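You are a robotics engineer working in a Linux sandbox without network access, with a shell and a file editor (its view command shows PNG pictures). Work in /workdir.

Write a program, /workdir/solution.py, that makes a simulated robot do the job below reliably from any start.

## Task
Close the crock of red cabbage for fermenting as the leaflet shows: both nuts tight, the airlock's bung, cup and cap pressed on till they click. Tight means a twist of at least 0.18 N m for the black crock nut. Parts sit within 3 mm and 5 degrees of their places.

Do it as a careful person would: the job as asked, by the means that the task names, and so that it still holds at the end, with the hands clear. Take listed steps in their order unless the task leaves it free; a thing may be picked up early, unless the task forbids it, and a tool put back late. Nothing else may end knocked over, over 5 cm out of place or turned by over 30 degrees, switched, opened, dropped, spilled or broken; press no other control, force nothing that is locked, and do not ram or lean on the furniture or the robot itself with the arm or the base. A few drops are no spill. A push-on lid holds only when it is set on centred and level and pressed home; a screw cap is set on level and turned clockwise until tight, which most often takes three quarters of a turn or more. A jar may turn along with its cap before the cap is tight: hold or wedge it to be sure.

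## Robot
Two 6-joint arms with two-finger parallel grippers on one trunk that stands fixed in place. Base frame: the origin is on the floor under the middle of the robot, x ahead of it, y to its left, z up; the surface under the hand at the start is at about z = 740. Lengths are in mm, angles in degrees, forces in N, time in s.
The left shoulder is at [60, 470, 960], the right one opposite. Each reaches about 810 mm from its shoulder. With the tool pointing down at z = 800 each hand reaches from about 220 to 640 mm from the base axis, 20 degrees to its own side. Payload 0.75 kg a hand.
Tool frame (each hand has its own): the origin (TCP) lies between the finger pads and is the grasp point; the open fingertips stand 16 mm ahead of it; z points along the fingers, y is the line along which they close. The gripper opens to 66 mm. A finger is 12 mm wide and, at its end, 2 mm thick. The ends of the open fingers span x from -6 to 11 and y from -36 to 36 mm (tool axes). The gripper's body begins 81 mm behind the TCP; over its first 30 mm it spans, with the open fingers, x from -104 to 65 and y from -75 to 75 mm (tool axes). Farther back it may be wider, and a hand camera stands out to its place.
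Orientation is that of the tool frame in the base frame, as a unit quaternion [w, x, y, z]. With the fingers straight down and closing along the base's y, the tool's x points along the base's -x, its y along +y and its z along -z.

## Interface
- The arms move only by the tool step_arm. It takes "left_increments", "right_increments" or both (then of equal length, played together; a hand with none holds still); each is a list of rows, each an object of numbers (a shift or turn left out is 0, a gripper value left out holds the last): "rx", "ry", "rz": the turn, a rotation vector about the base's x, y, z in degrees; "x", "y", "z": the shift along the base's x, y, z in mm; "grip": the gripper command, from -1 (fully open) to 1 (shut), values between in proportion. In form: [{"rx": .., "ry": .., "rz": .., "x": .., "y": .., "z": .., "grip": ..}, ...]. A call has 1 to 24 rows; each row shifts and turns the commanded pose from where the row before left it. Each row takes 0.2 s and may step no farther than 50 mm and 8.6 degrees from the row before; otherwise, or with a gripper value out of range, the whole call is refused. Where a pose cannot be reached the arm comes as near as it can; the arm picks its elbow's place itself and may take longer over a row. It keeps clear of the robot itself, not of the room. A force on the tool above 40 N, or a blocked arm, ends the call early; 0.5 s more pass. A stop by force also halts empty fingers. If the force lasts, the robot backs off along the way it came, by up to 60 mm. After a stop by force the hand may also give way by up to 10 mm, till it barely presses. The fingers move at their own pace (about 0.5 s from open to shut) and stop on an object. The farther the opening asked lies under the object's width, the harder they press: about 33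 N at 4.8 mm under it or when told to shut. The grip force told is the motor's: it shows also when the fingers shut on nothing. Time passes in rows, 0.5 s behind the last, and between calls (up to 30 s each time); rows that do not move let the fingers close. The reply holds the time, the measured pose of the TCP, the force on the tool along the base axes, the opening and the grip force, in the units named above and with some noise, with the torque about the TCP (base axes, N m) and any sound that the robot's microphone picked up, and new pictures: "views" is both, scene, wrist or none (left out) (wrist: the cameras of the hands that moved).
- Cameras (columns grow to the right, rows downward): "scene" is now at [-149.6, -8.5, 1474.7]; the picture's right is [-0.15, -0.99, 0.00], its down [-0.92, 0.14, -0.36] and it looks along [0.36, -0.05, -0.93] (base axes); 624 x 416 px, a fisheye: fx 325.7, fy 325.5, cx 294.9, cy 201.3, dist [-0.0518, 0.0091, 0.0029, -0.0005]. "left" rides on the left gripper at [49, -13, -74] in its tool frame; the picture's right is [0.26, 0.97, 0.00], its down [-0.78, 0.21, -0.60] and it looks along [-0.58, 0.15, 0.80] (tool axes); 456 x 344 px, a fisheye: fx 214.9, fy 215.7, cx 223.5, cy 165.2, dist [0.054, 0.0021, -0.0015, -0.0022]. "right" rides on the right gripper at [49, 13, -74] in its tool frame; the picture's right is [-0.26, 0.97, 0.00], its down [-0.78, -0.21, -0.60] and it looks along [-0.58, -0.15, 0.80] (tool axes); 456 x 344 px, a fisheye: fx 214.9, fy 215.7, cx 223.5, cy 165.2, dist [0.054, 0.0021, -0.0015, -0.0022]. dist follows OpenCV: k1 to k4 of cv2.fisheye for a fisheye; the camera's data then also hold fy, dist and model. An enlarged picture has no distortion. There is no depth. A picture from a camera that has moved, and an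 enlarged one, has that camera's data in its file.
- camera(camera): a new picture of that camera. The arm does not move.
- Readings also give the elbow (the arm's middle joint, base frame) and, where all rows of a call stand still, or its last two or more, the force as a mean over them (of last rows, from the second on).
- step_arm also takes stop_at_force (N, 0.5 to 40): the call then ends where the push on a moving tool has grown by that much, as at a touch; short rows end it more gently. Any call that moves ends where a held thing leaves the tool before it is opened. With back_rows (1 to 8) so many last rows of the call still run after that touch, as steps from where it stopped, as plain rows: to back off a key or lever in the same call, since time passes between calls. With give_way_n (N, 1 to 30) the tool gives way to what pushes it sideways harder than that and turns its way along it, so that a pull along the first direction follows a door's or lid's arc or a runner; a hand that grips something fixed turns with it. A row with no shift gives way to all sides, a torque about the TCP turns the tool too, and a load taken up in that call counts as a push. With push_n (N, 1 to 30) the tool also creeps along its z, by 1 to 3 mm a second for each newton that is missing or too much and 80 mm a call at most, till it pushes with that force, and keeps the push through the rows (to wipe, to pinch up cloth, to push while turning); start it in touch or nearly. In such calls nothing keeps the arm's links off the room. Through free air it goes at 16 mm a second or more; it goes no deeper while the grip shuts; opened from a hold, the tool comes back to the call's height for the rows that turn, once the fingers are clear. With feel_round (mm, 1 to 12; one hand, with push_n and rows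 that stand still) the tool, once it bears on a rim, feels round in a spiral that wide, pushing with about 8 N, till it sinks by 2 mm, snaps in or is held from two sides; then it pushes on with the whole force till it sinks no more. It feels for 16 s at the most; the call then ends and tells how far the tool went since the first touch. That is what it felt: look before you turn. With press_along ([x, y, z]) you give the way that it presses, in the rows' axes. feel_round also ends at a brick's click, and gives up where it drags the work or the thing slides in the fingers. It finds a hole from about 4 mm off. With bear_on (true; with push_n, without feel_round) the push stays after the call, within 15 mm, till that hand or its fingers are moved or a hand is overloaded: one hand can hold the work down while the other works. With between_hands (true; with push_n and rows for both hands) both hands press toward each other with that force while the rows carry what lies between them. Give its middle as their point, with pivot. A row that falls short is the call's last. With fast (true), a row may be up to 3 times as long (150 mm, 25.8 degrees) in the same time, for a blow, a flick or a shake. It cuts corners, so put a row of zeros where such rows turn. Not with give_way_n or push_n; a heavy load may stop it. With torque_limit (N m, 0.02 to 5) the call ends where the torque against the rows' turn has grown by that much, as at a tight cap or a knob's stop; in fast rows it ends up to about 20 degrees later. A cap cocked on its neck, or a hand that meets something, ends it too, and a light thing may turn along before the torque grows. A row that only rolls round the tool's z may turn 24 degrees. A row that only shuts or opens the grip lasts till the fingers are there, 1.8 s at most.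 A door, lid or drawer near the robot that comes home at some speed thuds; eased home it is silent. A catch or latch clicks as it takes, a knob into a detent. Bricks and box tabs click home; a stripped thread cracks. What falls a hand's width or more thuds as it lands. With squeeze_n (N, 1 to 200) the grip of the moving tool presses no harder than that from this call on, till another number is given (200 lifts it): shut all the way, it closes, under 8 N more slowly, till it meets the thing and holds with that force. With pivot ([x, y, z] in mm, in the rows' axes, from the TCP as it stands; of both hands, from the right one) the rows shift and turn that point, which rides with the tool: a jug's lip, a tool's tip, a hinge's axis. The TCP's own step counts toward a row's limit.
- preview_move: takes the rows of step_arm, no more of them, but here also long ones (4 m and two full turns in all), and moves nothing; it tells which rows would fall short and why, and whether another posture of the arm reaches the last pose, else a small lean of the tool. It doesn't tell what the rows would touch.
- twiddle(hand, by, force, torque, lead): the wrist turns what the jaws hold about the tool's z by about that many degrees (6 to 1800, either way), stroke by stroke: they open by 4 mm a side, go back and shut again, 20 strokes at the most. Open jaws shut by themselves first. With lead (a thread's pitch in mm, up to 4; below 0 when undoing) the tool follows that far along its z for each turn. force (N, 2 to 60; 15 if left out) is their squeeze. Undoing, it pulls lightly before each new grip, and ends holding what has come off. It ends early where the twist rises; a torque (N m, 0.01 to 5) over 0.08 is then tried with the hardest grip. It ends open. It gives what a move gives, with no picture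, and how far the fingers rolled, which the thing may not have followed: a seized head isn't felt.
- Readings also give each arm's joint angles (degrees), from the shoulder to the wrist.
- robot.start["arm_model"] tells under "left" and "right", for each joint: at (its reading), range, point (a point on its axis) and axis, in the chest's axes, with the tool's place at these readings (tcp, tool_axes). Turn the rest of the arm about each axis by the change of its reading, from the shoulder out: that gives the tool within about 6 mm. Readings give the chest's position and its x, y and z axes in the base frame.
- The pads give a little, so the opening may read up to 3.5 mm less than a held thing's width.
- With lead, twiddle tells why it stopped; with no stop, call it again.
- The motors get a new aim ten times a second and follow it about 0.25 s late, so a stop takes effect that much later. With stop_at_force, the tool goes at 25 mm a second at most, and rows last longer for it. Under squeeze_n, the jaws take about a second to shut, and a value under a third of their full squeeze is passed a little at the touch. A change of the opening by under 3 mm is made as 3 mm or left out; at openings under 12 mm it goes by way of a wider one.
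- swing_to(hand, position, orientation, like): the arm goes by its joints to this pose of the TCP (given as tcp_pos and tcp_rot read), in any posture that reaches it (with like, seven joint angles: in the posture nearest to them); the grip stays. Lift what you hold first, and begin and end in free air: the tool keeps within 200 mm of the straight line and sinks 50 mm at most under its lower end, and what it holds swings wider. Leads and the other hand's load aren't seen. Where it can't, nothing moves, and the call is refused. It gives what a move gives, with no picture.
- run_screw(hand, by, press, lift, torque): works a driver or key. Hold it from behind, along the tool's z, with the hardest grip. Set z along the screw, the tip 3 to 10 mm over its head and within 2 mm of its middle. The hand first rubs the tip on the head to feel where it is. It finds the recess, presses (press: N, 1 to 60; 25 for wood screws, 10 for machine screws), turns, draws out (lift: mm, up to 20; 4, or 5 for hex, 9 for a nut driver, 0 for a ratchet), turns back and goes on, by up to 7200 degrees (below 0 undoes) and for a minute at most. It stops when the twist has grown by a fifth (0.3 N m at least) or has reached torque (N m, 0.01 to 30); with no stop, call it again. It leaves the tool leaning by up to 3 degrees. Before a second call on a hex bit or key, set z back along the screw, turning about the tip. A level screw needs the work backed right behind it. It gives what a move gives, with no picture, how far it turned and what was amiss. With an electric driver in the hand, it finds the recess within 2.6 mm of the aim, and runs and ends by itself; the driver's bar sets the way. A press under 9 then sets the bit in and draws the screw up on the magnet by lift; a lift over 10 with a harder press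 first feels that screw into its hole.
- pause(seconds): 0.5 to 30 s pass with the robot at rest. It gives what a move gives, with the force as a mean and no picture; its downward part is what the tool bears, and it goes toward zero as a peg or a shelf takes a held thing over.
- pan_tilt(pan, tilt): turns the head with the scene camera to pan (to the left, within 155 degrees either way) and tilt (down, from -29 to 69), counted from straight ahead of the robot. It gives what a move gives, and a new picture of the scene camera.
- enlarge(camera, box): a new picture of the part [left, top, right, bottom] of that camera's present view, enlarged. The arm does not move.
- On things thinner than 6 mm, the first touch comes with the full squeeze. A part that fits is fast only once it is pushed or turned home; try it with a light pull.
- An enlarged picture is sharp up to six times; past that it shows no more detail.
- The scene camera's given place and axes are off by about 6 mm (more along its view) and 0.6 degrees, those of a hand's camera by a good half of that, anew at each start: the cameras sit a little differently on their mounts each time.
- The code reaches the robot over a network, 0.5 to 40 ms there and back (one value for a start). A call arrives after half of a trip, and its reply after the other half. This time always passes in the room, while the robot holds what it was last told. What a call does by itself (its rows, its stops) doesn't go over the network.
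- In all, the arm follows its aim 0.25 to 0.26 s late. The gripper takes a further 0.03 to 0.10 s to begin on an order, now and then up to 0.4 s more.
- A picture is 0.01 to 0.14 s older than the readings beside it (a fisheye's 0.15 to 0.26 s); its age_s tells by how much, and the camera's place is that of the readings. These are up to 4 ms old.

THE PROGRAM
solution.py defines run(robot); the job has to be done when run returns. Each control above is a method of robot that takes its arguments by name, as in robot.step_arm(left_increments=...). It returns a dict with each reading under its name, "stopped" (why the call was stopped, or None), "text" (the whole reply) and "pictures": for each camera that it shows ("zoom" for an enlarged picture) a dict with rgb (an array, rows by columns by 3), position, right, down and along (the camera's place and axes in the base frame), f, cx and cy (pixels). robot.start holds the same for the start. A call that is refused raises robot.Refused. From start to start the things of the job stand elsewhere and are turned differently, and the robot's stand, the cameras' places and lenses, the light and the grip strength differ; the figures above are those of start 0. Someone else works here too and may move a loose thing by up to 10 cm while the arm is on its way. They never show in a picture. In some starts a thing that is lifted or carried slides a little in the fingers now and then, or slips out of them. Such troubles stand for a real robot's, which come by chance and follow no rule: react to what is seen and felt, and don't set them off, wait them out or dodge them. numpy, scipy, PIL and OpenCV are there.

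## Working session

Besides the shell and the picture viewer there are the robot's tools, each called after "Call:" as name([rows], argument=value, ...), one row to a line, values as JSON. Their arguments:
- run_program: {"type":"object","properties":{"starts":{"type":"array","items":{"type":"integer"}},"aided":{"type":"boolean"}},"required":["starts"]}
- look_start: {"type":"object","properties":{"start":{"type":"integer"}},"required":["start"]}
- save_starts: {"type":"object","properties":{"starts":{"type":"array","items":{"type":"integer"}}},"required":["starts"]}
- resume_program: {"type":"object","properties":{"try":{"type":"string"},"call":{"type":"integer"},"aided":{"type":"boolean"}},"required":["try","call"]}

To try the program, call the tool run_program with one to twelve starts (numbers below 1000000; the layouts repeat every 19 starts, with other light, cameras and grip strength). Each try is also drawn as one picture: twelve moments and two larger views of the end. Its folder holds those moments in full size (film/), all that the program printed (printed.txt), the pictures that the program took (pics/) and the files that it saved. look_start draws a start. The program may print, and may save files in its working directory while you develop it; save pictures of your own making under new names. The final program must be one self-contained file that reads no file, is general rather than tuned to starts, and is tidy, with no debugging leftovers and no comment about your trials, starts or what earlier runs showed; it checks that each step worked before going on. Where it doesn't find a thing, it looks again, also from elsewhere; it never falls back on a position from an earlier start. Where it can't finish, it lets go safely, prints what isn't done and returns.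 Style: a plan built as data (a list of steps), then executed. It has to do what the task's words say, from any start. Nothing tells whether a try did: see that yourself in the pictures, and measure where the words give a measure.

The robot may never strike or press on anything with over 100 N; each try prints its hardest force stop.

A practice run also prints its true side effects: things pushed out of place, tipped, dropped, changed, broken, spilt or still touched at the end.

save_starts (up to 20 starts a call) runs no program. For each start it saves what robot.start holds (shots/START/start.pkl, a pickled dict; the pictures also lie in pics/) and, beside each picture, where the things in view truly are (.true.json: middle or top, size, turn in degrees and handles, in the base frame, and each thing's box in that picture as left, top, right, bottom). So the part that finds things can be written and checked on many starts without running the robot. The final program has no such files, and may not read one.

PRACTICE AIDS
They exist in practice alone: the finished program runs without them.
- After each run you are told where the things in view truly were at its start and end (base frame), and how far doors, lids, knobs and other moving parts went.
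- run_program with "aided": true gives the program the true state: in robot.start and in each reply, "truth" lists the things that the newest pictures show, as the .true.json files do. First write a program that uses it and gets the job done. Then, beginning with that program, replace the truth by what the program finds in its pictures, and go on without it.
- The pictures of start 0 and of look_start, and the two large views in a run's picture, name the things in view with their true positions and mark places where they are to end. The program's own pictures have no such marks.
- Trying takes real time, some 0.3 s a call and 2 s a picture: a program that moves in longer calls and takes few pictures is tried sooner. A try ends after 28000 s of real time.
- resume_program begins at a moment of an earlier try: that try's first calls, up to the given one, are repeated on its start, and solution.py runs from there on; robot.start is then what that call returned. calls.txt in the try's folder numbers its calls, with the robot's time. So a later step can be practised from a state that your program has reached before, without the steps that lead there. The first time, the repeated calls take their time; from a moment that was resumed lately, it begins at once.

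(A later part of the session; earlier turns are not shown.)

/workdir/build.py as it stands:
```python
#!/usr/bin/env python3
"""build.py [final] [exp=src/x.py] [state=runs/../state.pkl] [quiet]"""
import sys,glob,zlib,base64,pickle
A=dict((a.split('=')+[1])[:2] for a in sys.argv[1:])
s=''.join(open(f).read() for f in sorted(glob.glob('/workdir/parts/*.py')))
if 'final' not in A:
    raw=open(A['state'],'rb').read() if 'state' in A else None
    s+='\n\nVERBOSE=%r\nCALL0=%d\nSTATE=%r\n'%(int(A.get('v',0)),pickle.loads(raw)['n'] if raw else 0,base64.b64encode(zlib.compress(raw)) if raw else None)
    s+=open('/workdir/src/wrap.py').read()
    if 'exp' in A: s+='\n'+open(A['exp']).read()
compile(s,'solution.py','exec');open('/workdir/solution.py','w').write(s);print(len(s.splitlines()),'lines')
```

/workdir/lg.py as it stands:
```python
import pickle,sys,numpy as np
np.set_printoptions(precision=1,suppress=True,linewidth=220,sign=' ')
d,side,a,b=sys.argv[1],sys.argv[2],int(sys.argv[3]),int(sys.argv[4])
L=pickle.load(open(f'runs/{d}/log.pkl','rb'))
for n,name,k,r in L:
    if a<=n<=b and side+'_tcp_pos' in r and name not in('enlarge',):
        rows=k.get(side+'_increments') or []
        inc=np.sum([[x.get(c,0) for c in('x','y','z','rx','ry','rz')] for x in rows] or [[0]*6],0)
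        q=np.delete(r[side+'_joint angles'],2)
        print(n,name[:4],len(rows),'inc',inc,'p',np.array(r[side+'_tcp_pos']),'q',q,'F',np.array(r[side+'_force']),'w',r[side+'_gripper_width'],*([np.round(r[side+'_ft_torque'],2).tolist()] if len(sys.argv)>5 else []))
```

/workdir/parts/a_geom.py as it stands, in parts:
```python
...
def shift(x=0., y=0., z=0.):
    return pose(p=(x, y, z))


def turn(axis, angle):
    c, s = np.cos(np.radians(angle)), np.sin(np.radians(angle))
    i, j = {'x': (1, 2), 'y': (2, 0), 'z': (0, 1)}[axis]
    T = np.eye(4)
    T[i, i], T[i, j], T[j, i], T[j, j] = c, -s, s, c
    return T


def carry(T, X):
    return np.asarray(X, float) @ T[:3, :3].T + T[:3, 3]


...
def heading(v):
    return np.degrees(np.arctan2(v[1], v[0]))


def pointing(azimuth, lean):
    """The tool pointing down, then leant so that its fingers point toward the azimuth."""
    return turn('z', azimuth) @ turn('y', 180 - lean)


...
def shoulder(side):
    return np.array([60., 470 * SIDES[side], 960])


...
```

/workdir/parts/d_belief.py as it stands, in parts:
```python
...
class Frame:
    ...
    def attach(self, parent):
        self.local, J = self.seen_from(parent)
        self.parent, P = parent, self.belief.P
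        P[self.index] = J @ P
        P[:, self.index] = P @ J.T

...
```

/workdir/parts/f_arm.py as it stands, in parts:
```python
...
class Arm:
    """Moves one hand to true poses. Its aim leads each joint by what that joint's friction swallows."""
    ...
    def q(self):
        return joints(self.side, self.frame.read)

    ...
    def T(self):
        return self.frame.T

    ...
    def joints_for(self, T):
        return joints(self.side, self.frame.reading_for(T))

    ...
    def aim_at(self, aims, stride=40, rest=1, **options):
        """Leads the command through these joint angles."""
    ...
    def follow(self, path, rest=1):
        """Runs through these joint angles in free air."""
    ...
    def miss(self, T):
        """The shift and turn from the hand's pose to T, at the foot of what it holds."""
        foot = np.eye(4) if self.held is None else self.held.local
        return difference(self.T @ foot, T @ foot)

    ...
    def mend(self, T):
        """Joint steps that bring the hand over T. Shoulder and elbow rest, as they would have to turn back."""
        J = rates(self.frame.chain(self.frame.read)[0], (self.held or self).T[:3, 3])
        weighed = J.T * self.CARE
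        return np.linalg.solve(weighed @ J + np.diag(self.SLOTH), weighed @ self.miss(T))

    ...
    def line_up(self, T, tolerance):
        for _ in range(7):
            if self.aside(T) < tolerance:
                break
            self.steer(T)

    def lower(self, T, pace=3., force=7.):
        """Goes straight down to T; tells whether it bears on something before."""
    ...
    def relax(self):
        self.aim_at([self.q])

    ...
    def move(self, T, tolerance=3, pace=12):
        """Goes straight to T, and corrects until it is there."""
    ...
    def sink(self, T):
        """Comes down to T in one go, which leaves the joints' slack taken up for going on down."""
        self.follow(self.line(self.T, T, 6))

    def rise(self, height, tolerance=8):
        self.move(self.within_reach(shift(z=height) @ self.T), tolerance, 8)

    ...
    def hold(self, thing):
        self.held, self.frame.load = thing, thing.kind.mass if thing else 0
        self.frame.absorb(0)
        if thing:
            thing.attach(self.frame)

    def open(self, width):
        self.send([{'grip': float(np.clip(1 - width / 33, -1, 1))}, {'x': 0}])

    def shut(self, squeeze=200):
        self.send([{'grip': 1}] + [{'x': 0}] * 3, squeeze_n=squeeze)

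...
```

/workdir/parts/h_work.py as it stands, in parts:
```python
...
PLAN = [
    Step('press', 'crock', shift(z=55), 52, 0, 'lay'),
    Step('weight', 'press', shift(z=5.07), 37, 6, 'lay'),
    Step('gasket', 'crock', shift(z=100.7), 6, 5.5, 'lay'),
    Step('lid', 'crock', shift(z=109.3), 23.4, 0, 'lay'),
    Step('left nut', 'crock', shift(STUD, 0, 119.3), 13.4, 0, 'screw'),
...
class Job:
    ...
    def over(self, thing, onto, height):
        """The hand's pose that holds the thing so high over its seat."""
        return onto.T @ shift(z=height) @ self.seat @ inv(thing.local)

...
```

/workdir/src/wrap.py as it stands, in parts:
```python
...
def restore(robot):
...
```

View /workdir/tmp/a.png

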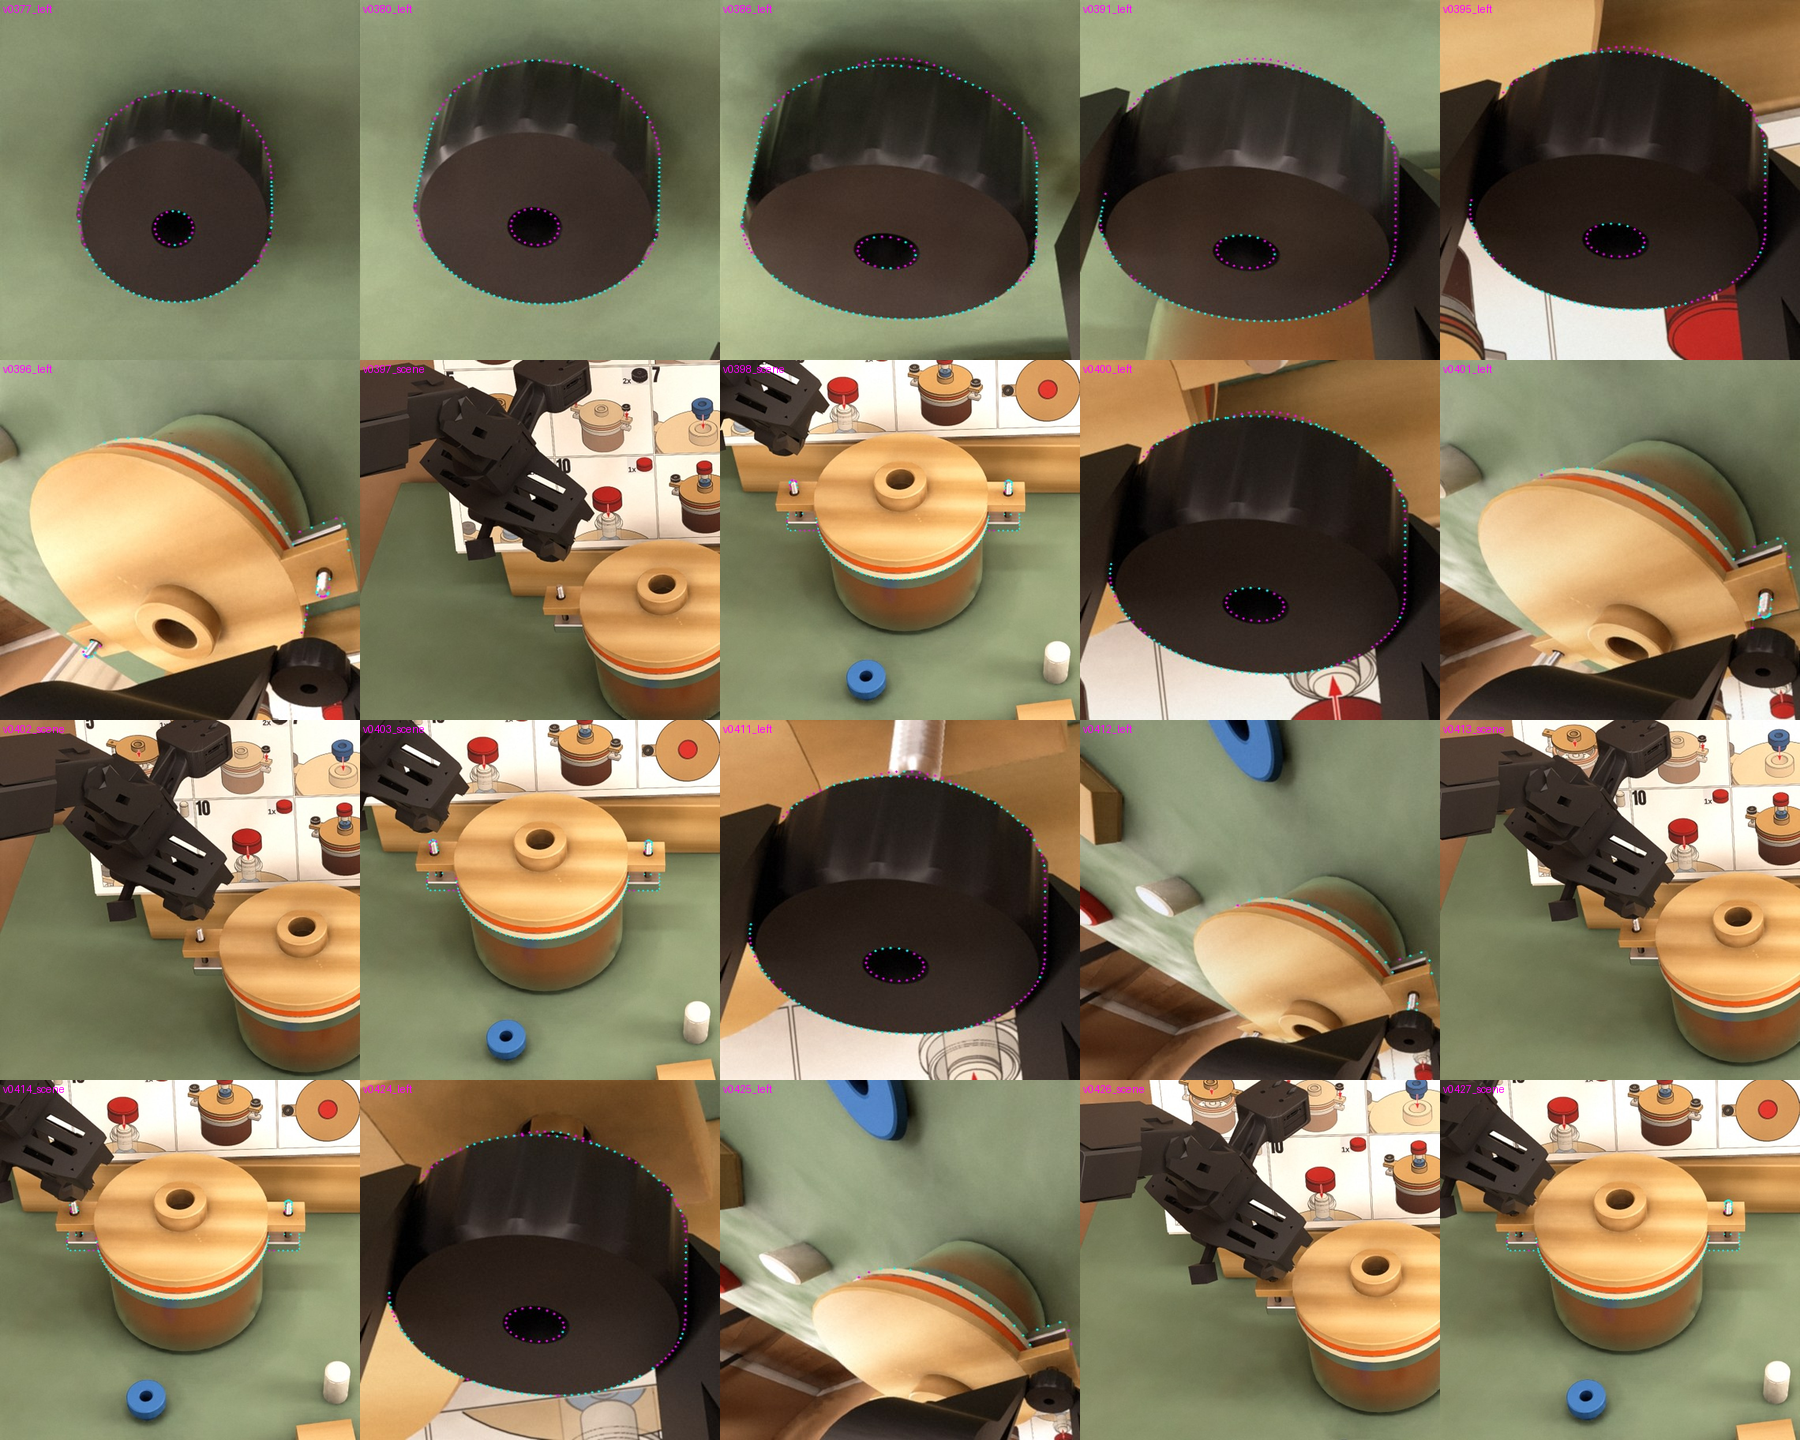

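```bash
cd /workdir && ls runs/020_start3/*.pkl; cat > src/x3.py <<'EOF'
def nut_truth(job,thing):
    r=job.robot.camera(camera='left')
    t=min([t for t in r['truth'] if 'nut' in t['name']],key=lambda t:norm(thing.centre-t['centre']))
    c=[t for t in r['truth'] if t['name'].endswith('crock')]
    return t['centre'],t['yaw'],t['tilt'],c and (c[0]['centre'][:2],c[0]['yaw'])
def screw(self, arm, thing, onto, step):
    print('bears',arm.lower(self.over(thing, onto, -3),2.5,6))
    arm.relax()
    A=thing.T;G=inv(thing.local)
    az=heading(arm.T[:3,2]);mid=arm.q[0]-az;print('mid',mid,arm.q)
    arm.open(38);arm.hold(None);thing.attach(onto)
    def at(phi,dz=0): return shift(z=dz)@A@turn('z',mid+phi)@G
    print(nut_truth(self,thing))
    arm.follow([arm.joints_for(at(p)) for p in np.linspace(-mid,30,8)])
    dz=0
    for i in range(16):
        print('miss',arm.miss(at(30,dz)));arm.line_up(at(30,dz),1.2)
        arm.shut(20);out=[]
        for p in (20,10,0,-10,-20,-30):
            arm.follow([arm.joints_for(at(p+5,dz)),arm.joints_for(at(p,dz))])
            out.append(arm.reply['left_ft_torque'][2])
            if len(out)>1 and min(out[-2:])>0.45: break
        print(i,'Mz',out,'F',arm.reply['left_force'],'miss',arm.miss(at(p,dz)),arm.width)
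        arm.relax();arm.open(38)
        t=nut_truth(self,thing);print('   ',t);dz=t[0][2]-874
        if min(out[-2:])>0.45: break
        arm.follow([arm.joints_for(at(p,dz)) for p in np.linspace(-25,30,9)])
Job.screw=screw
def experiment(robot):
    job=restore(robot)
    job.screw(job.arms['left'],job.things['left nut'],job.things['crock'],PLAN[4])
EOF
python3 build.py exp=src/x3.py v=0 state=$(ls runs/020_start3/state_*screw.pkl); grep -n "" runs/020_start3/calls.txt | sed -n '1,3p;42,47p;412,416p'
```

```text
runs/020_start3/log.pkl
runs/020_start3/state_0370_carry_out.pkl
runs/020_start3/state_0414_screw.pkl
1472 lines
1:1 4.6 s step_arm
2:2 9.6 s step_arm
3:3 10.7 s pan_tilt
42:42 61.4 s step_arm
43:43 61.5 s enlarge
44:44 67.1 s step_arm
45:45 67.8 s step_arm
46:46 67.8 s enlarge
47:47 72.2 s step_arm
412:412 441.8 s enlarge
413:413 441.9 s enlarge
414:414 441.9 s enlarge
415:415 442.7 s step_arm
416:416 443.4 s step_arm
```

Call:
resume_program(try="020_start3", call=414, aided=true)

```text
start 3: the program ran to its end; ended at 736 s after 244 calls; force stops 0; side effects: none; picture: runs/021_start3/film.png
truly, at the start (base frame, mm): red cabbage crock middle [475.0, 70.0, 806.0], turned -90.0 degrees; cabbage press middle [298.0, 314.0, 761.0], turned -91.0 degrees; crock weight middle [321.0, 197.0, 752.0], turned -70.0 degrees; crock gasket middle [502.0, 302.0, 744.0], turned 51.0 degrees; crock lid middle [513.0, -156.0, 754.0], turned 2.0 degrees; airlock float middle [362.0, -68.0, 759.0], turned 119.0 degrees; black crock nut middle [286.0, 86.0, 749.0], turned -68.0 degrees; black crock nut middle [357.0, 27.0, 749.0], turned -15.0 degrees; airlock bung middle [345.0, 99.0, 752.0], turned -121.0 degrees; airlock cup middle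 [282.0, -151.0, 760.0], turned 141.0 degrees; airlock cap middle [316.0, -211.0, 750.0], turned -20.0 degrees; airlock holder middle [297.0, -58.0, 750.0], turned -82.0 degrees; fermenting crock leaflet middle [677.0, 80.0, 943.0], turned -90.0 degrees
truly, at the end (base frame, mm): red cabbage crock middle [476.0, 79.0, 806.0], turned -62.0 degrees; crock gasket middle [477.0, 78.0, 844.0], turned 22.0 degrees; crock lid middle [477.0, 79.0, 863.0], turned 118.0 degrees; airlock float middle [362.0, -68.0, 759.0], turned 119.0 degrees; black crock nut middle [286.0, 86.0, 749.0], turned -68.0 degrees; black crock nut middle [431.0, 162.0, 872.0], turned -114.0 degrees; airlock bung middle [345.0, 99.0, 752.0], turned -121.0 degrees; airlock cup middle [282.0, -151.0, 760.0], turned 141.0 degrees; airlock cap middle [316.0, -211.0, 750.0], turned -20.0 degrees; fermenting crock leaflet middle [685.0, 88.0, 943.0], turned -87.0 degrees; airlock holder middle [297.0, -58.0, 750.0], turned -82.0 degrees
 miss [ 0.61 -0.28  0.14  0.57 -0.81  0.19] 28.5
    ([473.0, 170.0, 873.0], 39.0, 0, ([474.0, 75.0], -89.0))
miss [ -9.8   -3.69 -14.55  -2.99   1.93  -0.36]
5 Mz [0.03, -0.01, -0.02, 0.01, 0.07, 0.1] F [-2.3, 7.2, 12.7] miss [-1.26  1.18 -4.04  0.04  0.19  0.16] 28.5
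    ([473.0, 170.0, 873.0], -23.0, 0, ([474.0, 75.0], -89.0))
miss [ 3.4  -0.18  8.19 -0.03 -0.6   0.23]
6 Mz [0.07, -0.01, 0.01, 0.04, 0.04, 0.04] F [-10.8, 0.9, -14.9] miss [ 2.53  2.08 -0.98  0.72 -0.95 -0.13] 26.5
    ([466.0, 177.0, 873.0], -56.0, 0, ([471.0, 82.0], -87.0))
miss [ -9.73  -1.6  -16.82  -2.64   2.14  -0.29]
7 Mz [0.08, 0.08, 0.05, 0.03, 0.09, 0.11] F [-9.4, -3.6, 20.3] miss [-2.7   0.12 -5.39  0.34  0.77 -0.3 ] 0.0
    ([458.0, 182.0, 872.0], -91.0, 1, ([483.0, 90.0], -75.0))
miss [ -2.95 -13.72   7.89   1.31  -1.74  -0.38]
8 Mz [0.23, 0.1, 0.02, 0.0, 0.04, 0.05] F [-8.2, 5.4, 0.3] miss [ 0.28 -0.2   0.69  0.25 -0.42 -0.34] 0.0
    ([432.0, 163.0, 872.0], -102.0, 0, ([477.0, 79.0], -62.0))
miss [-0.6  -1.32  1.14 -1.54 -0.04 -0.09]
9 Mz [0.08, 0.0, -0.01, -0.06, 0.06, 0.04] F [-9.5, 4.2, 0.9] miss [-0.95 -0.97 -0.9   0.09 -0.32 -0.45] 0.0
    ([432.0, 163.0, 872.0], -104.0, 0, ([477.0, 79.0], -62.0))
miss [-2.2  -0.95  0.45 -1.71  0.2   0.23]
10 Mz [0.06, -0.01, -0.03, 0.04, 0.1, 0.06] F [-8.2, 3.7, -0.7] miss [-0.79 -1.46  0.76  0.41 -0.45 -0.  ] 0.0
    ([431.0, 162.0, 872.0], -104.0, 0, ([476.0, 79.0], -62.0))
miss [-1.61 -1.63  1.45 -1.67 -0.03  0.01]
11 Mz [0.07, 0.02, -0.02, -0.02, 0.04, 0.15] F [-8.0, 5.0, -0.5] miss [-1.53 -0.7  -0.03  0.28 -0.53 -0.14] 0.0
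    ([431.0, 162.0, 872.0], -113.0, 0, ([476.0, 79.0], -62.0))
miss [-3.03 -1.22 -2.07 -1.73  0.1   0.37]
12 Mz [0.08, 0.01, 0.0, 0.04, 0.05, 0.08] F [-7.6, 4.3, -0.5] miss [-0.08 -0.7   1.23 -0.01 -0.75 -0.02] 0.0
    ([431.0, 162.0, 872.0], -113.0, 0, ([476.0, 79.0], -62.0))
miss [-3.51 -0.47  0.66 -1.68  0.33  0.13]
13 Mz [0.04, 0.02, 0.02, -0.01, 0.04, 0.04] F [-9.0, 4.9, -1.0] miss [-1.   -2.23  1.27  0.38 -0.71 -0.02] 0.0
    ([431.0, 162.0, 872.0], -113.0, 0, ([476.0, 79.0], -62.0))
miss [-1.94 -1.38  2.33 -1.93  0.33  0.18]
14 Mz [0.08, 0.05, 0.01, 0.01, 0.04, 0.1] F [-7.8, 4.7, -0.6] miss [-0.71 -1.56  0.55  0.48 -0.46  0.26] 0.0
    ([431.0, 162.0, 872.0], -114.0, 0, ([476.0, 79.0], -62.0))
miss [-1.38 -1.62  1.59 -1.77 -0.04 -0.12]
15 Mz [0.04, -0.01, 0.0, 0.1, 0.05, 0.04] F [-9.1, 4.5, 0.4] miss [-1.13 -1.14  1.08  0.18 -0.17  0.03] 0.0
    ([431.0, 162.0, 872.0], -114.0, 0, ([476.0, 79.0], -62.0))
```

```bash
cd /workdir && head -24 runs/021_start3/printed.txt | cut -c1-200; python3 lg.py 021_start3 left 420 470 | cut -c1-170
```

```text
bears True
mid -1.0905911788685145 [-37.04  24.32  93.17   3.3   42.06  -1.48]
([475.0, 165.0, 874.0], -35.0, 0, ([475.0, 70.0], -90.0))
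miss [ 0.57 -3.24  1.28 -0.97  0.51  0.09]
0 Mz [0.05, 0.07, 0.05, 0.04, 0.02, 0.09] F [-13.7, 5.6, -0.9] miss [-0.29 -0.51  0.62  0.17 -0.51 -0.57] 29.2
    ([475.0, 166.0, 874.0], -94.0, 0, ([475.0, 71.0], -90.0))
miss [-5.51 -1.56 -3.   -1.92  0.87 -0.24]
1 Mz [0.09, 0.06, 0.04, 0.01, 0.06, 0.07] F [-11.9, 7.2, 2.4] miss [-0.43 -0.39  0.25  0.42 -0.45  0.11] 28.9
    ([475.0, 166.0, 873.0], -150.0, 0, ([475.0, 71.0], -90.0))
miss [-1.51 -1.93  0.43 -1.55  0.08  0.03]
2 Mz [0.09, 0.02, 0.07, 0.06, 0.02, 0.05] F [-13.8, 7.4, -0.8] miss [ 0.8  -0.81 -0.42  0.23 -0.7   0.32] 28.5
    ([474.0, 166.0, 873.0], 157.0, 0, ([475.0, 71.0], -90.0))
miss [-5.32  0.98 -2.73 -1.69  1.09 -0.21]
3 Mz [0.08, 0.04, -0.01, 0.01, 0.11, 0.07] F [-10.7, 6.9, 5.3] miss [ 1.7  -0.06 -0.23  0.32 -0.44 -0.07] 28.5
    ([472.0, 167.0, 873.0], 100.0, 0, ([474.0, 72.0], -89.0))
miss [ 0.06 -3.01  5.91 -1.74 -0.47  0.2 ]
4 Mz [0.05, 0.02, -0.01, 0.07, 0.05, 0.06] F [-11.2, 1.7, -12.8] miss [ 0.61 -0.28  0.14  0.57 -0.81  0.19] 28.5
    ([473.0, 170.0, 873.0], 39.0, 0, ([474.0, 75.0], -89.0))
miss [ -9.8   -3.69 -14.55  -2.99   1.93  -0.36]
5 Mz [0.03, -0.01, -0.02, 0.01, 0.07, 0.1] F [-2.3, 7.2, 12.7] miss [-1.26  1.18 -4.04  0.04  0.19  0.16] 28.5
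    ([473.0, 170.0, 873.0], -23.0, 0, ([474.0, 75.0], -89.0))
miss [ 3.4  -0.18  8.19 -0.03 -0.6   0.23]
6 Mz [0.07, -0.01, 0.01, 0.04, 0.04, 0.04] F [-10.8, 0.9, -14.9] miss [ 2.53  2.08 -0.98  0.72 -0.95 -0.13] 26.5
    ([466.0, 177.0, 873.0], -56.0, 0, ([471.0, 82.0], -87.0))
420 step 1 inc [-0.1  0.1 -2.5 -0.   0.   0. ] p [ 474.7  166.7  887.5] q [37.2 24.1 92.6 -3.6 43.3  1.8] F [ 2.9 -1.5  3.7] w 28.9
421 step 1 inc [-0.1  0.  -2.5 -0.1  0.1  0.1] p [ 474.9  166.7  883.5] q [37.1 24.5 92.6 -3.3 42.9  1.5] F [ 1.6 -0.1  3.8] w 28.9
422 step 1 inc [-0.2  0.  -2.5  0.   0.   0.1] p [ 475.1  166.7  883.4] q [37.  24.5 92.7 -3.3 42.7  1.4] F [  1.6   0.8  12.5] w 28.9
423 step 1 inc [-0.4  0.  -2.6  0.   0.1  0.1] p [ 475.2  166.6  883.3] q [37.  24.5 92.9 -3.3 42.4  1.5] F [  0.7   0.7  14.4] w 28.9
424 step 2 inc [ 4.   0.2 16.1 -0.8 -1.4 -0. ] p [ 474.9  166.6  883.2] q [37.1 24.4 93.1 -3.3 42.1  1.5] F [ 5.2 -5.3  3.6] w 28.9
425 step 2 inc [ 0  0  0  0  0  0] p [ 475.   167.2  882.8] q [37.  24.4 93.2 -3.3 42.   1.4] F [ 5.6 -4.6  0.9] w 37.8
427 step 10 inc [ 1.7 -0.3 -4.9  0.5 -2.  29.3] p [ 477.   169.9  885.1] q [ 41.9  26.1  90.7 -21.6  47.9  45.6] F [-6.8  6.4  1. ] w 37.8
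428 step 1 inc [ 0.2 -1.9 -0.  -0.7 -0.   0. ] p [ 477.3  167.5  885.1] q [ 41.9  26.3  90.2 -21.1  48.   45.6] F [-7.4  5.5  0.8] w 37.8
429 step 4 inc [ 0  0  0  0  0  0] p [ 477.2  166.7  885.6] q [ 42.   26.3  90.1 -21.2  48.   45.8] F [-6.5  6.2 -0.2] w 29.2
430 step 4 inc [ -0.3  -1.   15.5  -1.2  -0.  -10.1] p [ 476.4  166.7  884.2] q [ 40.3  25.5  91.3 -15.4  45.5  31.1] F [ 7.2 -5.  -0.2] w 29.2
431 step 4 inc [ -0.7  -0.1  -0.2  -0.3   0.3 -10.4] p [ 475.4  166.6  882.7] q [38.3 24.8 92.6 -8.  43.1 14.4] F [ 6.4 -5.9 -2.8] w 29.2
432 step 4 inc [ 0.2  1.2  0.3  0.3 -0.1 -9.7] p [ 474.4  166.2  882.1] q [36.6 24.4 93.4 -1.4 41.6 -0.9] F [ 7.2 -7.2 -3.3] w 29.2
433 step 4 inc [  2.   -0.    2.5   0.4   0.  -10.3] p [ 471.9  166.5  881.7] q [ 35.1  24.4  93.3   4.9  42.5 -16.5] F [ -7.3   2.6 -13.1] w 29.2
434 step 4 inc [ -0.6   1.1 -15.9   1.1   2.1 -10.3] p [ 473.   166.7  881.2] q [ 33.1  25.5  91.4  11.4  45.7 -32.9] F [-14.3   7.1  -1.7] w 29.2
435 step 4 inc [ 0.8  0.9 -0.4  0.2  0.2 -9.5] p [ 473.3  166.9  881.1] q [ 31.9  26.6  89.4  14.8  49.  -44.6] F [-13.7   5.6  -0.9] w 29.2
436 step 2 inc [ 0.1 -0.1  7.1 -0.4 -0.4  0.2] p [ 473.1  167.   881.2] q [ 31.9  26.7  89.3  15.   49.3 -44.8] F [-4.6 -0.3 -5.1] w 29.2
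437 step 2 inc [ 0  0  0  0  0  0] p [ 476.   168.5  882.9] q [ 31.5  26.7  89.   15.1  49.3 -44.8] F [-4.9  2.  -1.9] w 38.2
439 step 11 inc [ 3.6 -0.8 -2.7  0.4 -4.1 60.3] p [ 483.2  168.1  889.6] q [ 41.9  26.9  88.4 -22.5  49.7  45.9] F [-7.3  8.3 -0.4] w 38.2
440 step 1 inc [-3.3 -1.  -1.3 -0.2  0.9  0. ] p [ 481.2  166.7  888.8] q [ 42.   26.9  88.4 -21.6  49.8  45.8] F [-5.2  4.6  1. ] w 38.2
441 step 1 inc [-2.1 -0.1 -0.9 -0.   0.7 -0.1] p [ 478.5  165.7  887.4] q [ 42.   27.1  88.2 -20.6  50.5  45. ] F [-6.5  5.2  0.3] w 38.2
442 step 1 inc [-0.5  0.5 -0.4 -0.1  0.3  0. ] p [ 478.4  165.6  887.4] q [ 42.   27.1  88.2 -20.6  50.5  44.9] F [-2.1  1.1  1.3] w 38.2
443 step 1 inc [-0.4  0.6 -0.4 -0.1  0.3  0. ] p [ 476.7  165.5  886.5] q [ 42.   27.1  88.1 -20.   50.8  44.5] F [-4.6  3.9  0.2] w 38.2
444 step 1 inc [ 0.6  0.7 -0.1 -0.   0.   0. ] p [ 476.9  165.8  886.5] q [ 42.   27.1  88.1 -20.   50.8  44.4] F [-3.8  2.9  0.5] w 38.2
445 step 4 inc [ 0  0  0  0  0  0] p [ 477.3  167.1  886.4] q [ 41.8  27.1  88.1 -19.8  51.   44.2] F [-4.2  4.8  0.5] w 29.2
446 step 4 inc [  0.4  -3.4  10.8  -2.2  -1.6 -10.4] p [ 476.6  167.2  884.6] q [ 40.2  25.4  91.4 -15.4  45.4  31.1] F [ 6.  -4.8  0.9] w 28.9
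447 step 4 inc [ -1.   -0.7  -0.7  -0.2   0.3 -10.4] p [ 475.8  167.2  883.2] q [38.3 24.7 92.7 -8.6 42.9 15.1] F [ 2.6 -1.5  1.8] w 28.9
448 step 4 inc [ -0.2   0.5  -0.2   0.1   0.1 -10.1] p [ 475.   166.7  882.2] q [36.4 24.5 93.1 -1.1 42.1 -1.5] F [ 4.  -2.6  0. ] w 28.9
449 step 4 inc [ -0.8   1.2  -0.1   0.6   0.2 -10. ] p [ 473.5  166.8  882.1] q [ 34.9  24.5  93.2   5.3  42.4 -17.1] F [ 1.9 -2.8 -9. ] w 28.9
450 step 4 inc [ -0.6   1.6 -16.4   1.3   2.  -10.1] p [ 473.3  166.7  881.9] q [ 33.4  25.3  91.7  10.5  44.9 -31.4] F [-12.3   8.1   2.2] w 28.9
451 step 4 inc [ -0.   -0.1  -0.1  -0.2   0.7 -10.2] p [ 473.3  166.7  881.4] q [ 31.7  26.6  89.5  15.6  48.9 -45.8] F [-11.9   7.2   2.4] w 28.9
452 step 2 inc [ 0.7  0.4  7.1 -0.4 -0.5  0. ] p [ 473.2  166.8  881.5] q [ 31.7  26.7  89.3  15.7  49.3 -46.1] F [-8.3  4.1  0.8] w 28.9
453 step 2 inc [ 0  0  0  0  0  0] p [ 473.7  166.6  882.1] q [ 31.7  26.7  89.1  15.6  49.3 -46. ] F [-6.6  3.1 -0.6] w 37.8
455 step 11 inc [ 3.6 -0.7 -4.1  0.6 -4.1 61. ] p [ 479.1  168.5  885. ] q [ 41.9  26.8  89.3 -21.4  49.1  45.3] F [-6.6  6.9 -0.4] w 37.8
456 step 1 inc [-0.9 -1.2 -0.4 -0.4  0.3  0.1] p [ 479.1  167.1  884.5] q [ 41.9  27.   89.1 -21.2  49.2  45.6] F [-7.7  6.5 -0.2] w 37.8
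457 step 1 inc [-0.9 -0.4 -0.4 -0.1  0.3 -0.1] p [ 478.8  166.5  884.3] q [ 41.9  27.   89.  -21.   49.2  45.3] F [-3.8  4.7  1. ] w 37.8
458 step 1 inc [-0.7  0.  -0.4 -0.1  0.3  0.1] p [ 478.1  166.   884.1] q [ 41.9  27.1  89.  -20.6  49.2  45.2] F [-3.1  4.1  0.7] w 37.8
459 step 4 inc [ 0  0  0  0  0  0] p [ 478.7  167.   884.1] q [ 41.9  27.1  88.9 -20.6  49.4  45.2] F [-7.2  7.   0.4] w 28.9
460 step 4 inc [  1.8  -1.4  14.3  -1.7  -1.3 -10.1] p [ 477.7  166.6  882.4] q [ 40.3  25.6  91.6 -15.9  44.6  31.7] F [ 6.4 -5.9 -0.5] w 28.9
461 step 4 inc [ -2.1  -0.1   0.5  -0.1   0.7 -10.5] p [ 476.6  166.5  881. ] q [38.3 25.  92.6 -8.4 42.5 14.9] F [ 7.2 -6.  -1.5] w 28.9
462 step 4 inc [-1.   1.2  0.9  0.3  0.2 -9.9] p [ 475.6  166.2  880.5] q [36.7 24.8 93.  -1.9 41.8 -0.4] F [ 7.6 -4.5 -5.1] w 28.9
463 step 4 inc [ -1.8   1.2   0.5   0.3   0.5 -10.3] p [ 472.7  166.3  879.9] q [ 34.9  24.8  93.    5.4  42.7 -16.7] F [ 5.9 -4.1 -8.8] w 28.9
464 step 4 inc [  1.1   1.4 -14.8   1.4   1.2 -10.4] p [ 470.1  166.9  881.1] q [ 33.6  25.   92.1  10.4  45.3 -31.8] F [-10.8   7.   -1.6] w 28.5
465 step 4 inc [ 1.8 -0.7 -0.6 -0.3  0.5 -9.9] p [ 472.1  167.2  881.1] q [ 31.8  26.6  89.5  15.4  49.2 -45.8] F [-13.8   7.4  -0.8] w 28.5
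466 step 2 inc [ 1.1  0.2  8.3 -0.5 -0.7  0. ] p [ 472.1  167.2  881.2] q [ 31.7  26.8  89.2  15.5  49.8 -46. ] F [-8.1  3.1 -8.9] w 28.5
467 step 2 inc [ 0  0  0  0  0  0] p [ 474.5  166.8  882.7] q [ 31.4  26.8  89.   16.2  49.6 -46.4] F [-4.5  1.8 -1.6] w 38.6
469 step 11 inc [ 4.8 -1.2 -3.8  0.4 -4.3 61.2] p [ 483.   165.5  888.3] q [ 42.2  27.2  88.4 -22.8  49.3  46.5] F [-7.2  7.6 -0.2] w 38.6
470 step 1 inc [-3.1  0.6 -1.5  0.   1.1  0.1] p [ 479.7  165.1  887. ] q [ 42.2  27.2  88.2 -21.5  50.1  45.7] F [-7.5  6.   0.4] w 38.6
```

```bash
cd /workdir && cat > src/x3.py <<'EOF'
def nut_truth(job,thing,side):
    r=job.robot.camera(camera=side)
    t=min([t for t in r['truth'] if 'nut' in t['name']],key=lambda t:norm(thing.centre-t['centre']))
    c=[t for t in r['truth'] if t['name'].endswith('crock')]
    return t['centre'],t['yaw'],t['tilt'],c and (c[0]['centre'][:2],c[0]['yaw'])
def swing(arm, seat, lean):
    azimuth = heading(seat[:3, 3] - shoulder(arm.side))
    half = min(75, np.degrees(np.arccos(1 - 14 / max(14, 200 * np.sin(np.radians(lean))))))
    def hand(yaw, lean):
        return shift(*carry(seat, [0, 0, 14])) @ pointing(azimuth + yaw, lean) @ shift(-2.8, 0, -10.5)
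    def lift(yaw, lean): return arm.joints_for(hand(yaw, lean))[1]
    level, poses = lift(0.7 * half, lean), []
    for yaw in np.linspace(half, -half, 13):
        own = lean
        for _ in range(3):
            own -= (lift(yaw, own) - level) / (lift(yaw, own + 1) - lift(yaw, own))
        poses.append(hand(yaw, own))
    return poses
def led(path):
    return path + Arm.FRICTION * [1, 0, 1, 1, 1, 1] * np.clip(np.gradient(path, axis=0) / 0.15, -1, 1)
def screw(self, arm, thing, onto, step):
    print('bears',arm.lower(self.over(thing, onto, -3),2.5,6))
    arm.relax()
    arm.open(40);arm.hold(None);thing.attach(onto)
    poses=swing(arm,onto.T@step.seat,22);path=np.array([arm.joints_for(T) for T in poses]);print(path[::3])
    arm.rise(25);arm.move(shift(z=25)@poses[0]);arm.sink(shift(z=8)@poses[0]);arm.lower(poses[0]);arm.line_up(poses[0],.7)
    on,back=led(path),led(path[::-1])
    bias=arm.aim-back[-1];bias[1]-=0.8
    for i in range(2):
        for name,aims,P in (('on',on,poses),('back',back,poses[::-1])):
            out=[]
            for k in range(0,12,3):
                arm.aim_at(list(aims[k+(k>0):k+4]+bias),rest=0);out.append(arm.miss(P[k+3])[:3])
            print(name,np.array(out).round(1).tolist(),arm.q[1])
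        bias+=.7*arm.mend(poses[0])
    for i in range(40):
        m0=arm.miss(poses[0]);arm.shut(20);out=[];m1=arm.miss(poses[0])
        for k in range(0,12,3):
            arm.aim_at(list(on[k+(k>0):k+4]+bias),rest=0);out.append(arm.reply['left_ft_torque'][2])
            if out[-1]>.4: break
        m2=arm.miss(poses[-1]);w=arm.width
        arm.open(40);m3=arm.miss(poses[-1])
        print(i,'Mz',out,np.array([m0,m1,m2,m3])[:,:3].round(1).tolist(),w,nut_truth(self,thing,'left') if i%3==0 else '')
        if out[-1]>.4 or w<20: break
        arm.aim_at(list(back+bias),rest=0)
        bias+=.3*arm.mend(poses[0])
Job.screw=screw
def experiment(robot):
    job=restore(robot)
    job.screw(job.arms['left'],job.things['left nut'],job.things['crock'],PLAN[4])
EOF
python3 build.py exp=src/x3.py v=0 state=$(ls runs/020_start3/state_*screw.pkl)
```

```text
1491 lines
```

Call:
resume_program(try="020_start3", call=414, aided=true)

```text
start 3: the program ran to its end; ended at 827 s after 259 calls; force stops 0; side effects: none; picture: runs/022_start3/film.png
truly, at the start (base frame, mm): red cabbage crock middle [475.0, 70.0, 806.0], turned -90.0 degrees; cabbage press middle [298.0, 314.0, 761.0], turned -91.0 degrees; crock weight middle [321.0, 197.0, 752.0], turned -70.0 degrees; crock gasket middle [502.0, 302.0, 744.0], turned 51.0 degrees; crock lid middle [513.0, -156.0, 754.0], turned 2.0 degrees; airlock float middle [362.0, -68.0, 759.0], turned 119.0 degrees; black crock nut middle [286.0, 86.0, 749.0], turned -68.0 degrees; black crock nut middle [357.0, 27.0, 749.0], turned -15.0 degrees; airlock bung middle [345.0, 99.0, 752.0], turned -121.0 degrees; airlock cup middle [282.0, -151.0, 760.0], turned 141.0 degrees; airlock cap middle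 [316.0, -211.0, 750.0], turned -20.0 degrees; airlock holder middle [297.0, -58.0, 750.0], turned -82.0 degrees; fermenting crock leaflet middle [677.0, 80.0, 943.0], turned -90.0 degrees
truly, at the end (base frame, mm): red cabbage crock middle [466.0, 78.0, 806.0], turned -85.0 degrees; crock gasket middle [465.0, 79.0, 845.0], turned -1.0 degrees; crock lid middle [467.0, 79.0, 865.0], turned 95.0 degrees; airlock float middle [362.0, -68.0, 759.0], turned 119.0 degrees; black crock nut middle [286.0, 86.0, 749.0], turned -68.0 degrees; black crock nut middle [458.0, 172.0, 867.0], turned -163.0 degrees; airlock bung middle [345.0, 99.0, 752.0], turned -121.0 degrees; airlock cup middle [282.0, -151.0, 760.0], turned 141.0 degrees; airlock cap middle [316.0, -211.0, 750.0], turned -20.0 degrees; fermenting crock leaflet middle [685.0, 88.0, 943.0], turned -87.0 degrees; airlock holder middle [297.0, -58.0, 750.0], turned -82.0 degrees
0, 5.9], [-1.4, -4.6, 6.1], [7.4, 9.7, 2.1], [5.2, 6.4, 2.1]] 23.4 ([462.0, 172.0, 870.0], -40.0, 0, ([469.0, 77.0], -86.0))
19 Mz [-0.05, 0.01, 0.06, 0.09] [[-0.4, -0.2, 5.6], [-1.7, -5.0, 6.1], [7.4, 8.7, 3.2], [4.9, 5.6, 2.5]] 24.2 
20 Mz [-0.02, 0.02, 0.02, -0.11] [[-0.2, -0.5, 5.7], [-1.1, -4.6, 6.1], [7.6, 8.2, 3.7], [5.2, 5.5, 3.0]] 24.6 
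21 Mz [0.0, 0.01, 0.08, 0.09] [[1.4, -0.4, 6.3], [-0.4, -6.1, 6.3], [7.5, 7.5, 3.9], [4.2, 3.8, 3.2]] 24.6 ([462.0, 173.0, 869.0], 92.0, 0, ([469.0, 79.0], -86.0))
22 Mz [0.03, 0.02, 0.08, 0.03] [[-0.4, -1.4, 6.4], [-1.6, -5.2, 6.2], [6.8, 7.4, 4.1], [3.9, 4.2, 3.7]] 23.8 
23 Mz [-0.06, -0.03, 0.07, -0.09] [[-1.4, -1.6, 5.7], [-2.2, -6.0, 6.3], [8.1, 9.7, 2.8], [5.3, 5.8, 2.6]] 23.8 
24 Mz [-0.07, 0.01, 0.03, 0.07] [[-0.0, 0.4, 5.9], [-1.2, -3.5, 5.8], [7.9, 9.8, 3.6], [4.6, 5.4, 3.1]] 23.0 ([461.0, 172.0, 868.0], -126.0, 0, ([468.0, 78.0], -86.0))
25 Mz [0.05, 0.0, 0.06, 0.1] [[-1.0, -0.4, 5.7], [-1.4, -3.2, 5.7], [7.9, 8.9, 3.8], [5.2, 5.4, 3.3]] 23.4 
26 Mz [-0.03, -0.01, 0.11, 0.1] [[-0.8, -0.3, 5.2], [-2.0, -4.1, 5.4], [9.6, 11.1, 2.6], [5.6, 5.8, 2.6]] 22.6 
27 Mz [-0.05, 0.02, 0.06, -0.06] [[2.0, 0.3, 6.1], [0.0, -4.3, 6.1], [7.4, 8.6, 3.6], [4.3, 4.8, 3.3]] 23.0 ([462.0, 173.0, 868.0], 21.0, 0, ([468.0, 78.0], -86.0))
28 Mz [-0.07, 0.0, 0.08, 0.05] [[-0.3, -1.3, 6.0], [-0.5, -4.1, 6.1], [7.2, 9.4, 4.2], [4.6, 5.2, 3.7]] 24.2 
29 Mz [-0.08, -0.05, 0.05, -0.06] [[-0.7, 0.2, 6.0], [-0.9, -3.3, 6.4], [9.2, 11.0, 1.8], [5.4, 5.8, 2.0]] 23.0 
   [673 step_arm] stopped in row 3 (left hand): the held thing left the tool; the commanded pose is now the measured one
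Traceback (most recent call last):
  File "solution.py", line 1438, in run
    try: (experiment if 'experiment' in globals() else _run)(spy)
         ~~~~~~~~~~~~~~~~~~~~~~~~~~~~~~~~~~~~~~~~~~~~~~~~~~~^^^^^
  File "solution.py", line 1491, in experiment
    job.screw(job.arms['left'],job.things['left nut'],job.things['crock'],PLAN[4])
    ~~~~~~~~~^^^^^^^^^^^^^^^^^^^^^^^^^^^^^^^^^^^^^^^^^^^^^^^^^^^^^^^^^^^^^^^^^^^^^
  File "solution.py", line 1480, in screw
    arm.aim_at(list(on[k+(k>0):k+4]+bias),rest=0);out.append(arm.reply['left_ft_torque'][2])
    ~~~~~~~~~~^^^^^^^^^^^^^^^^^^^^^^^^^^^^^^^^^^^
  File "solution.py", line 924, in aim_at
    raise Trouble('the %s arm was stopped: %s' % (self.side, stopped))
<run_path>.Trouble: the left arm was stopped: stopped in row 3 (left hand): the held thing left the tool; the commanded pose is now the measured one
```

```bash
cd /workdir && head -30 runs/022_start3/printed.txt | cut -c1-220
```

```text
bears True
[[-43.89  26.25  91.67  28.73  47.   -58.32]
 [-39.82  26.25  89.79  13.31  47.45 -26.92]
 [-37.1   26.25  89.44   3.41  47.49  -0.62]
 [-34.4   26.25  89.77  -6.48  47.4   25.66]
 [-30.38  26.25  91.57 -21.73  46.91  56.9 ]]
on [[-1.8, -0.7, 2.0], [-0.2, -1.0, 2.1], [-0.2, -1.7, -0.0], [-3.0, 0.5, -6.3]] 26.552244985710974
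back [[-1.2, -1.7, -0.8], [-2.3, -2.6, 0.1], [-1.5, -1.6, 2.1], [-1.7, -2.2, 1.6]] 26.48430702537742
on [[-0.2, 1.7, 1.1], [0.0, 1.0, -0.6], [-1.8, 0.7, -2.6], [0.8, 0.4, -2.4]] 26.534079038703922
back [[0.2, 0.2, -1.7], [-0.7, -0.5, -0.1], [-0.7, -0.3, 1.0], [-1.3, 1.3, -0.2]] 26.453950012476906
0 Mz [-0.05, 0.0, 0.0, -0.03] [[-1.3, 1.3, -0.2], [-2.1, -0.1, -0.1], [1.9, 0.5, -0.5], [2.1, 0.9, -0.7]] 28.9 ([472.0, 166.0, 874.0], -111.0, 0, ([474.0, 71.0], -89.0))
1 Mz [-0.03, 0.01, 0.05, 0.04] [[1.0, -0.9, 4.6], [1.1, -1.0, 4.6], [2.1, 0.1, 3.2], [2.4, 1.1, 2.4]] 28.5 
2 Mz [-0.03, -0.04, 0.03, 0.04] [[0.1, -0.1, 4.3], [0.2, -1.3, 5.4], [2.6, 0.6, 4.4], [2.0, 0.3, 3.8]] 28.9 
3 Mz [0.03, 0.05, 0.03, 0.06] [[-0.3, 0.4, 4.2], [-0.7, -1.6, 5.2], [3.8, 1.7, 4.7], [2.3, 0.0, 4.4]] 28.5 ([469.0, 168.0, 873.0], 36.0, 0, ([473.0, 73.0], -88.0))
4 Mz [0.01, -0.01, 0.01, 0.04] [[0.1, -0.2, 5.1], [-0.4, -2.4, 5.3], [3.6, 2.6, 4.4], [2.0, 0.6, 4.4]] 28.1 
5 Mz [0.03, 0.0, 0.09, 0.08] [[1.2, -0.3, 5.6], [0.2, -3.6, 6.4], [4.6, 1.7, 5.8], [2.6, -0.5, 5.3]] 27.7 
6 Mz [-0.01, -0.01, 0.04, 0.07] [[-0.8, -0.3, 5.2], [-2.2, -4.2, 6.0], [3.5, 2.5, 6.1], [1.5, 0.5, 5.5]] 26.5 ([469.0, 172.0, 872.0], 179.0, 0, ([473.0, 77.0], -88.0))
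7 Mz [0.02, 0.05, 0.06, 0.02] [[-1.7, -1.5, 5.8], [-3.5, -6.3, 6.4], [3.8, 2.6, 5.2], [2.6, 1.5, 4.6]] 27.3 
8 Mz [-0.03, 0.01, 0.02, 0.04] [[-1.2, -1.4, 4.9], [-3.5, -6.1, 4.9], [5.2, 5.2, 2.6], [2.4, 2.5, 1.8]] 26.1 
9 Mz [-0.04, 0.01, 0.0, -0.03] [[-1.0, -1.5, 5.8], [-2.5, -6.3, 6.4], [5.5, 5.8, 4.9], [3.2, 1.9, 4.8]] 25.7 ([465.0, 173.0, 872.0], -68.0, 0, ([471.0, 78.0], -86.0))
10 Mz [0.02, -0.01, 0.04, 0.08] [[-2.2, -1.3, 5.0], [-4.0, -6.7, 5.1], [5.7, 8.1, 1.8], [2.3, 3.8, 1.6]] 24.6 
11 Mz [-0.05, -0.01, 0.03, 0.06] [[-0.8, -1.8, 6.0], [-2.6, -6.2, 5.9], [5.0, 5.8, 4.1], [2.4, 3.0, 3.4]] 25.7 
12 Mz [0.06, -0.01, 0.07, 0.08] [[-2.8, -2.0, 5.7], [-4.9, -6.4, 5.8], [6.0, 6.6, 4.4], [3.4, 3.6, 3.6]] 25.4 ([464.0, 173.0, 871.0], 54.0, 0, ([471.0, 78.0], -86.0))
13 Mz [0.05, 0.01, 0.09, -0.01] [[-1.0, -1.3, 6.0], [-2.7, -6.3, 6.0], [7.0, 8.1, 2.1], [3.7, 4.4, 2.0]] 24.6 
14 Mz [-0.07, -0.01, 0.07, 0.02] [[-1.3, -0.6, 6.2], [-1.9, -5.4, 6.5], [7.7, 9.5, 2.0], [4.7, 5.6, 2.0]] 23.4 
15 Mz [-0.04, 0.07, 0.04, -0.04] [[-0.5, -0.3, 4.8], [-2.3, -5.0, 5.2], [5.7, 8.4, 1.8], [3.0, 5.2, 1.3]] 21.8 ([463.0, 175.0, 870.0], 174.0, 0, ([469.0, 80.0], -86.0))
16 Mz [-0.01, -0.03, 0.02, -0.1] [[-2.0, -3.0, 6.3], [-2.2, -5.5, 6.4], [6.7, 9.5, 1.6], [4.2, 6.5, 1.6]] 23.4 
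17 Mz [-0.06, 0.02, 0.06, -0.05] [[-0.1, -0.7, 6.4], [-2.0, -5.4, 6.4], [7.0, 9.2, 2.8], [4.3, 6.0, 3.1]] 24.2 
18 Mz [0.03, 0.03, 0.08, 0.04] [[-0.8, -1.0, 5.9], [-1.4, -4.6, 6.1], [7.4, 9.7, 2.1], [5.2, 6.4, 2.1]] 23.4 ([462.0, 172.0, 870.0], -40.0, 0, ([469.0, 77.0], -86.0))
19 Mz [-0.05, 0.01, 0.06, 0.09] [[-0.4, -0.2, 5.6], [-1.7, -5.0, 6.1], [7.4, 8.7, 3.2], [4.9, 5.6, 2.5]] 24.2 
```

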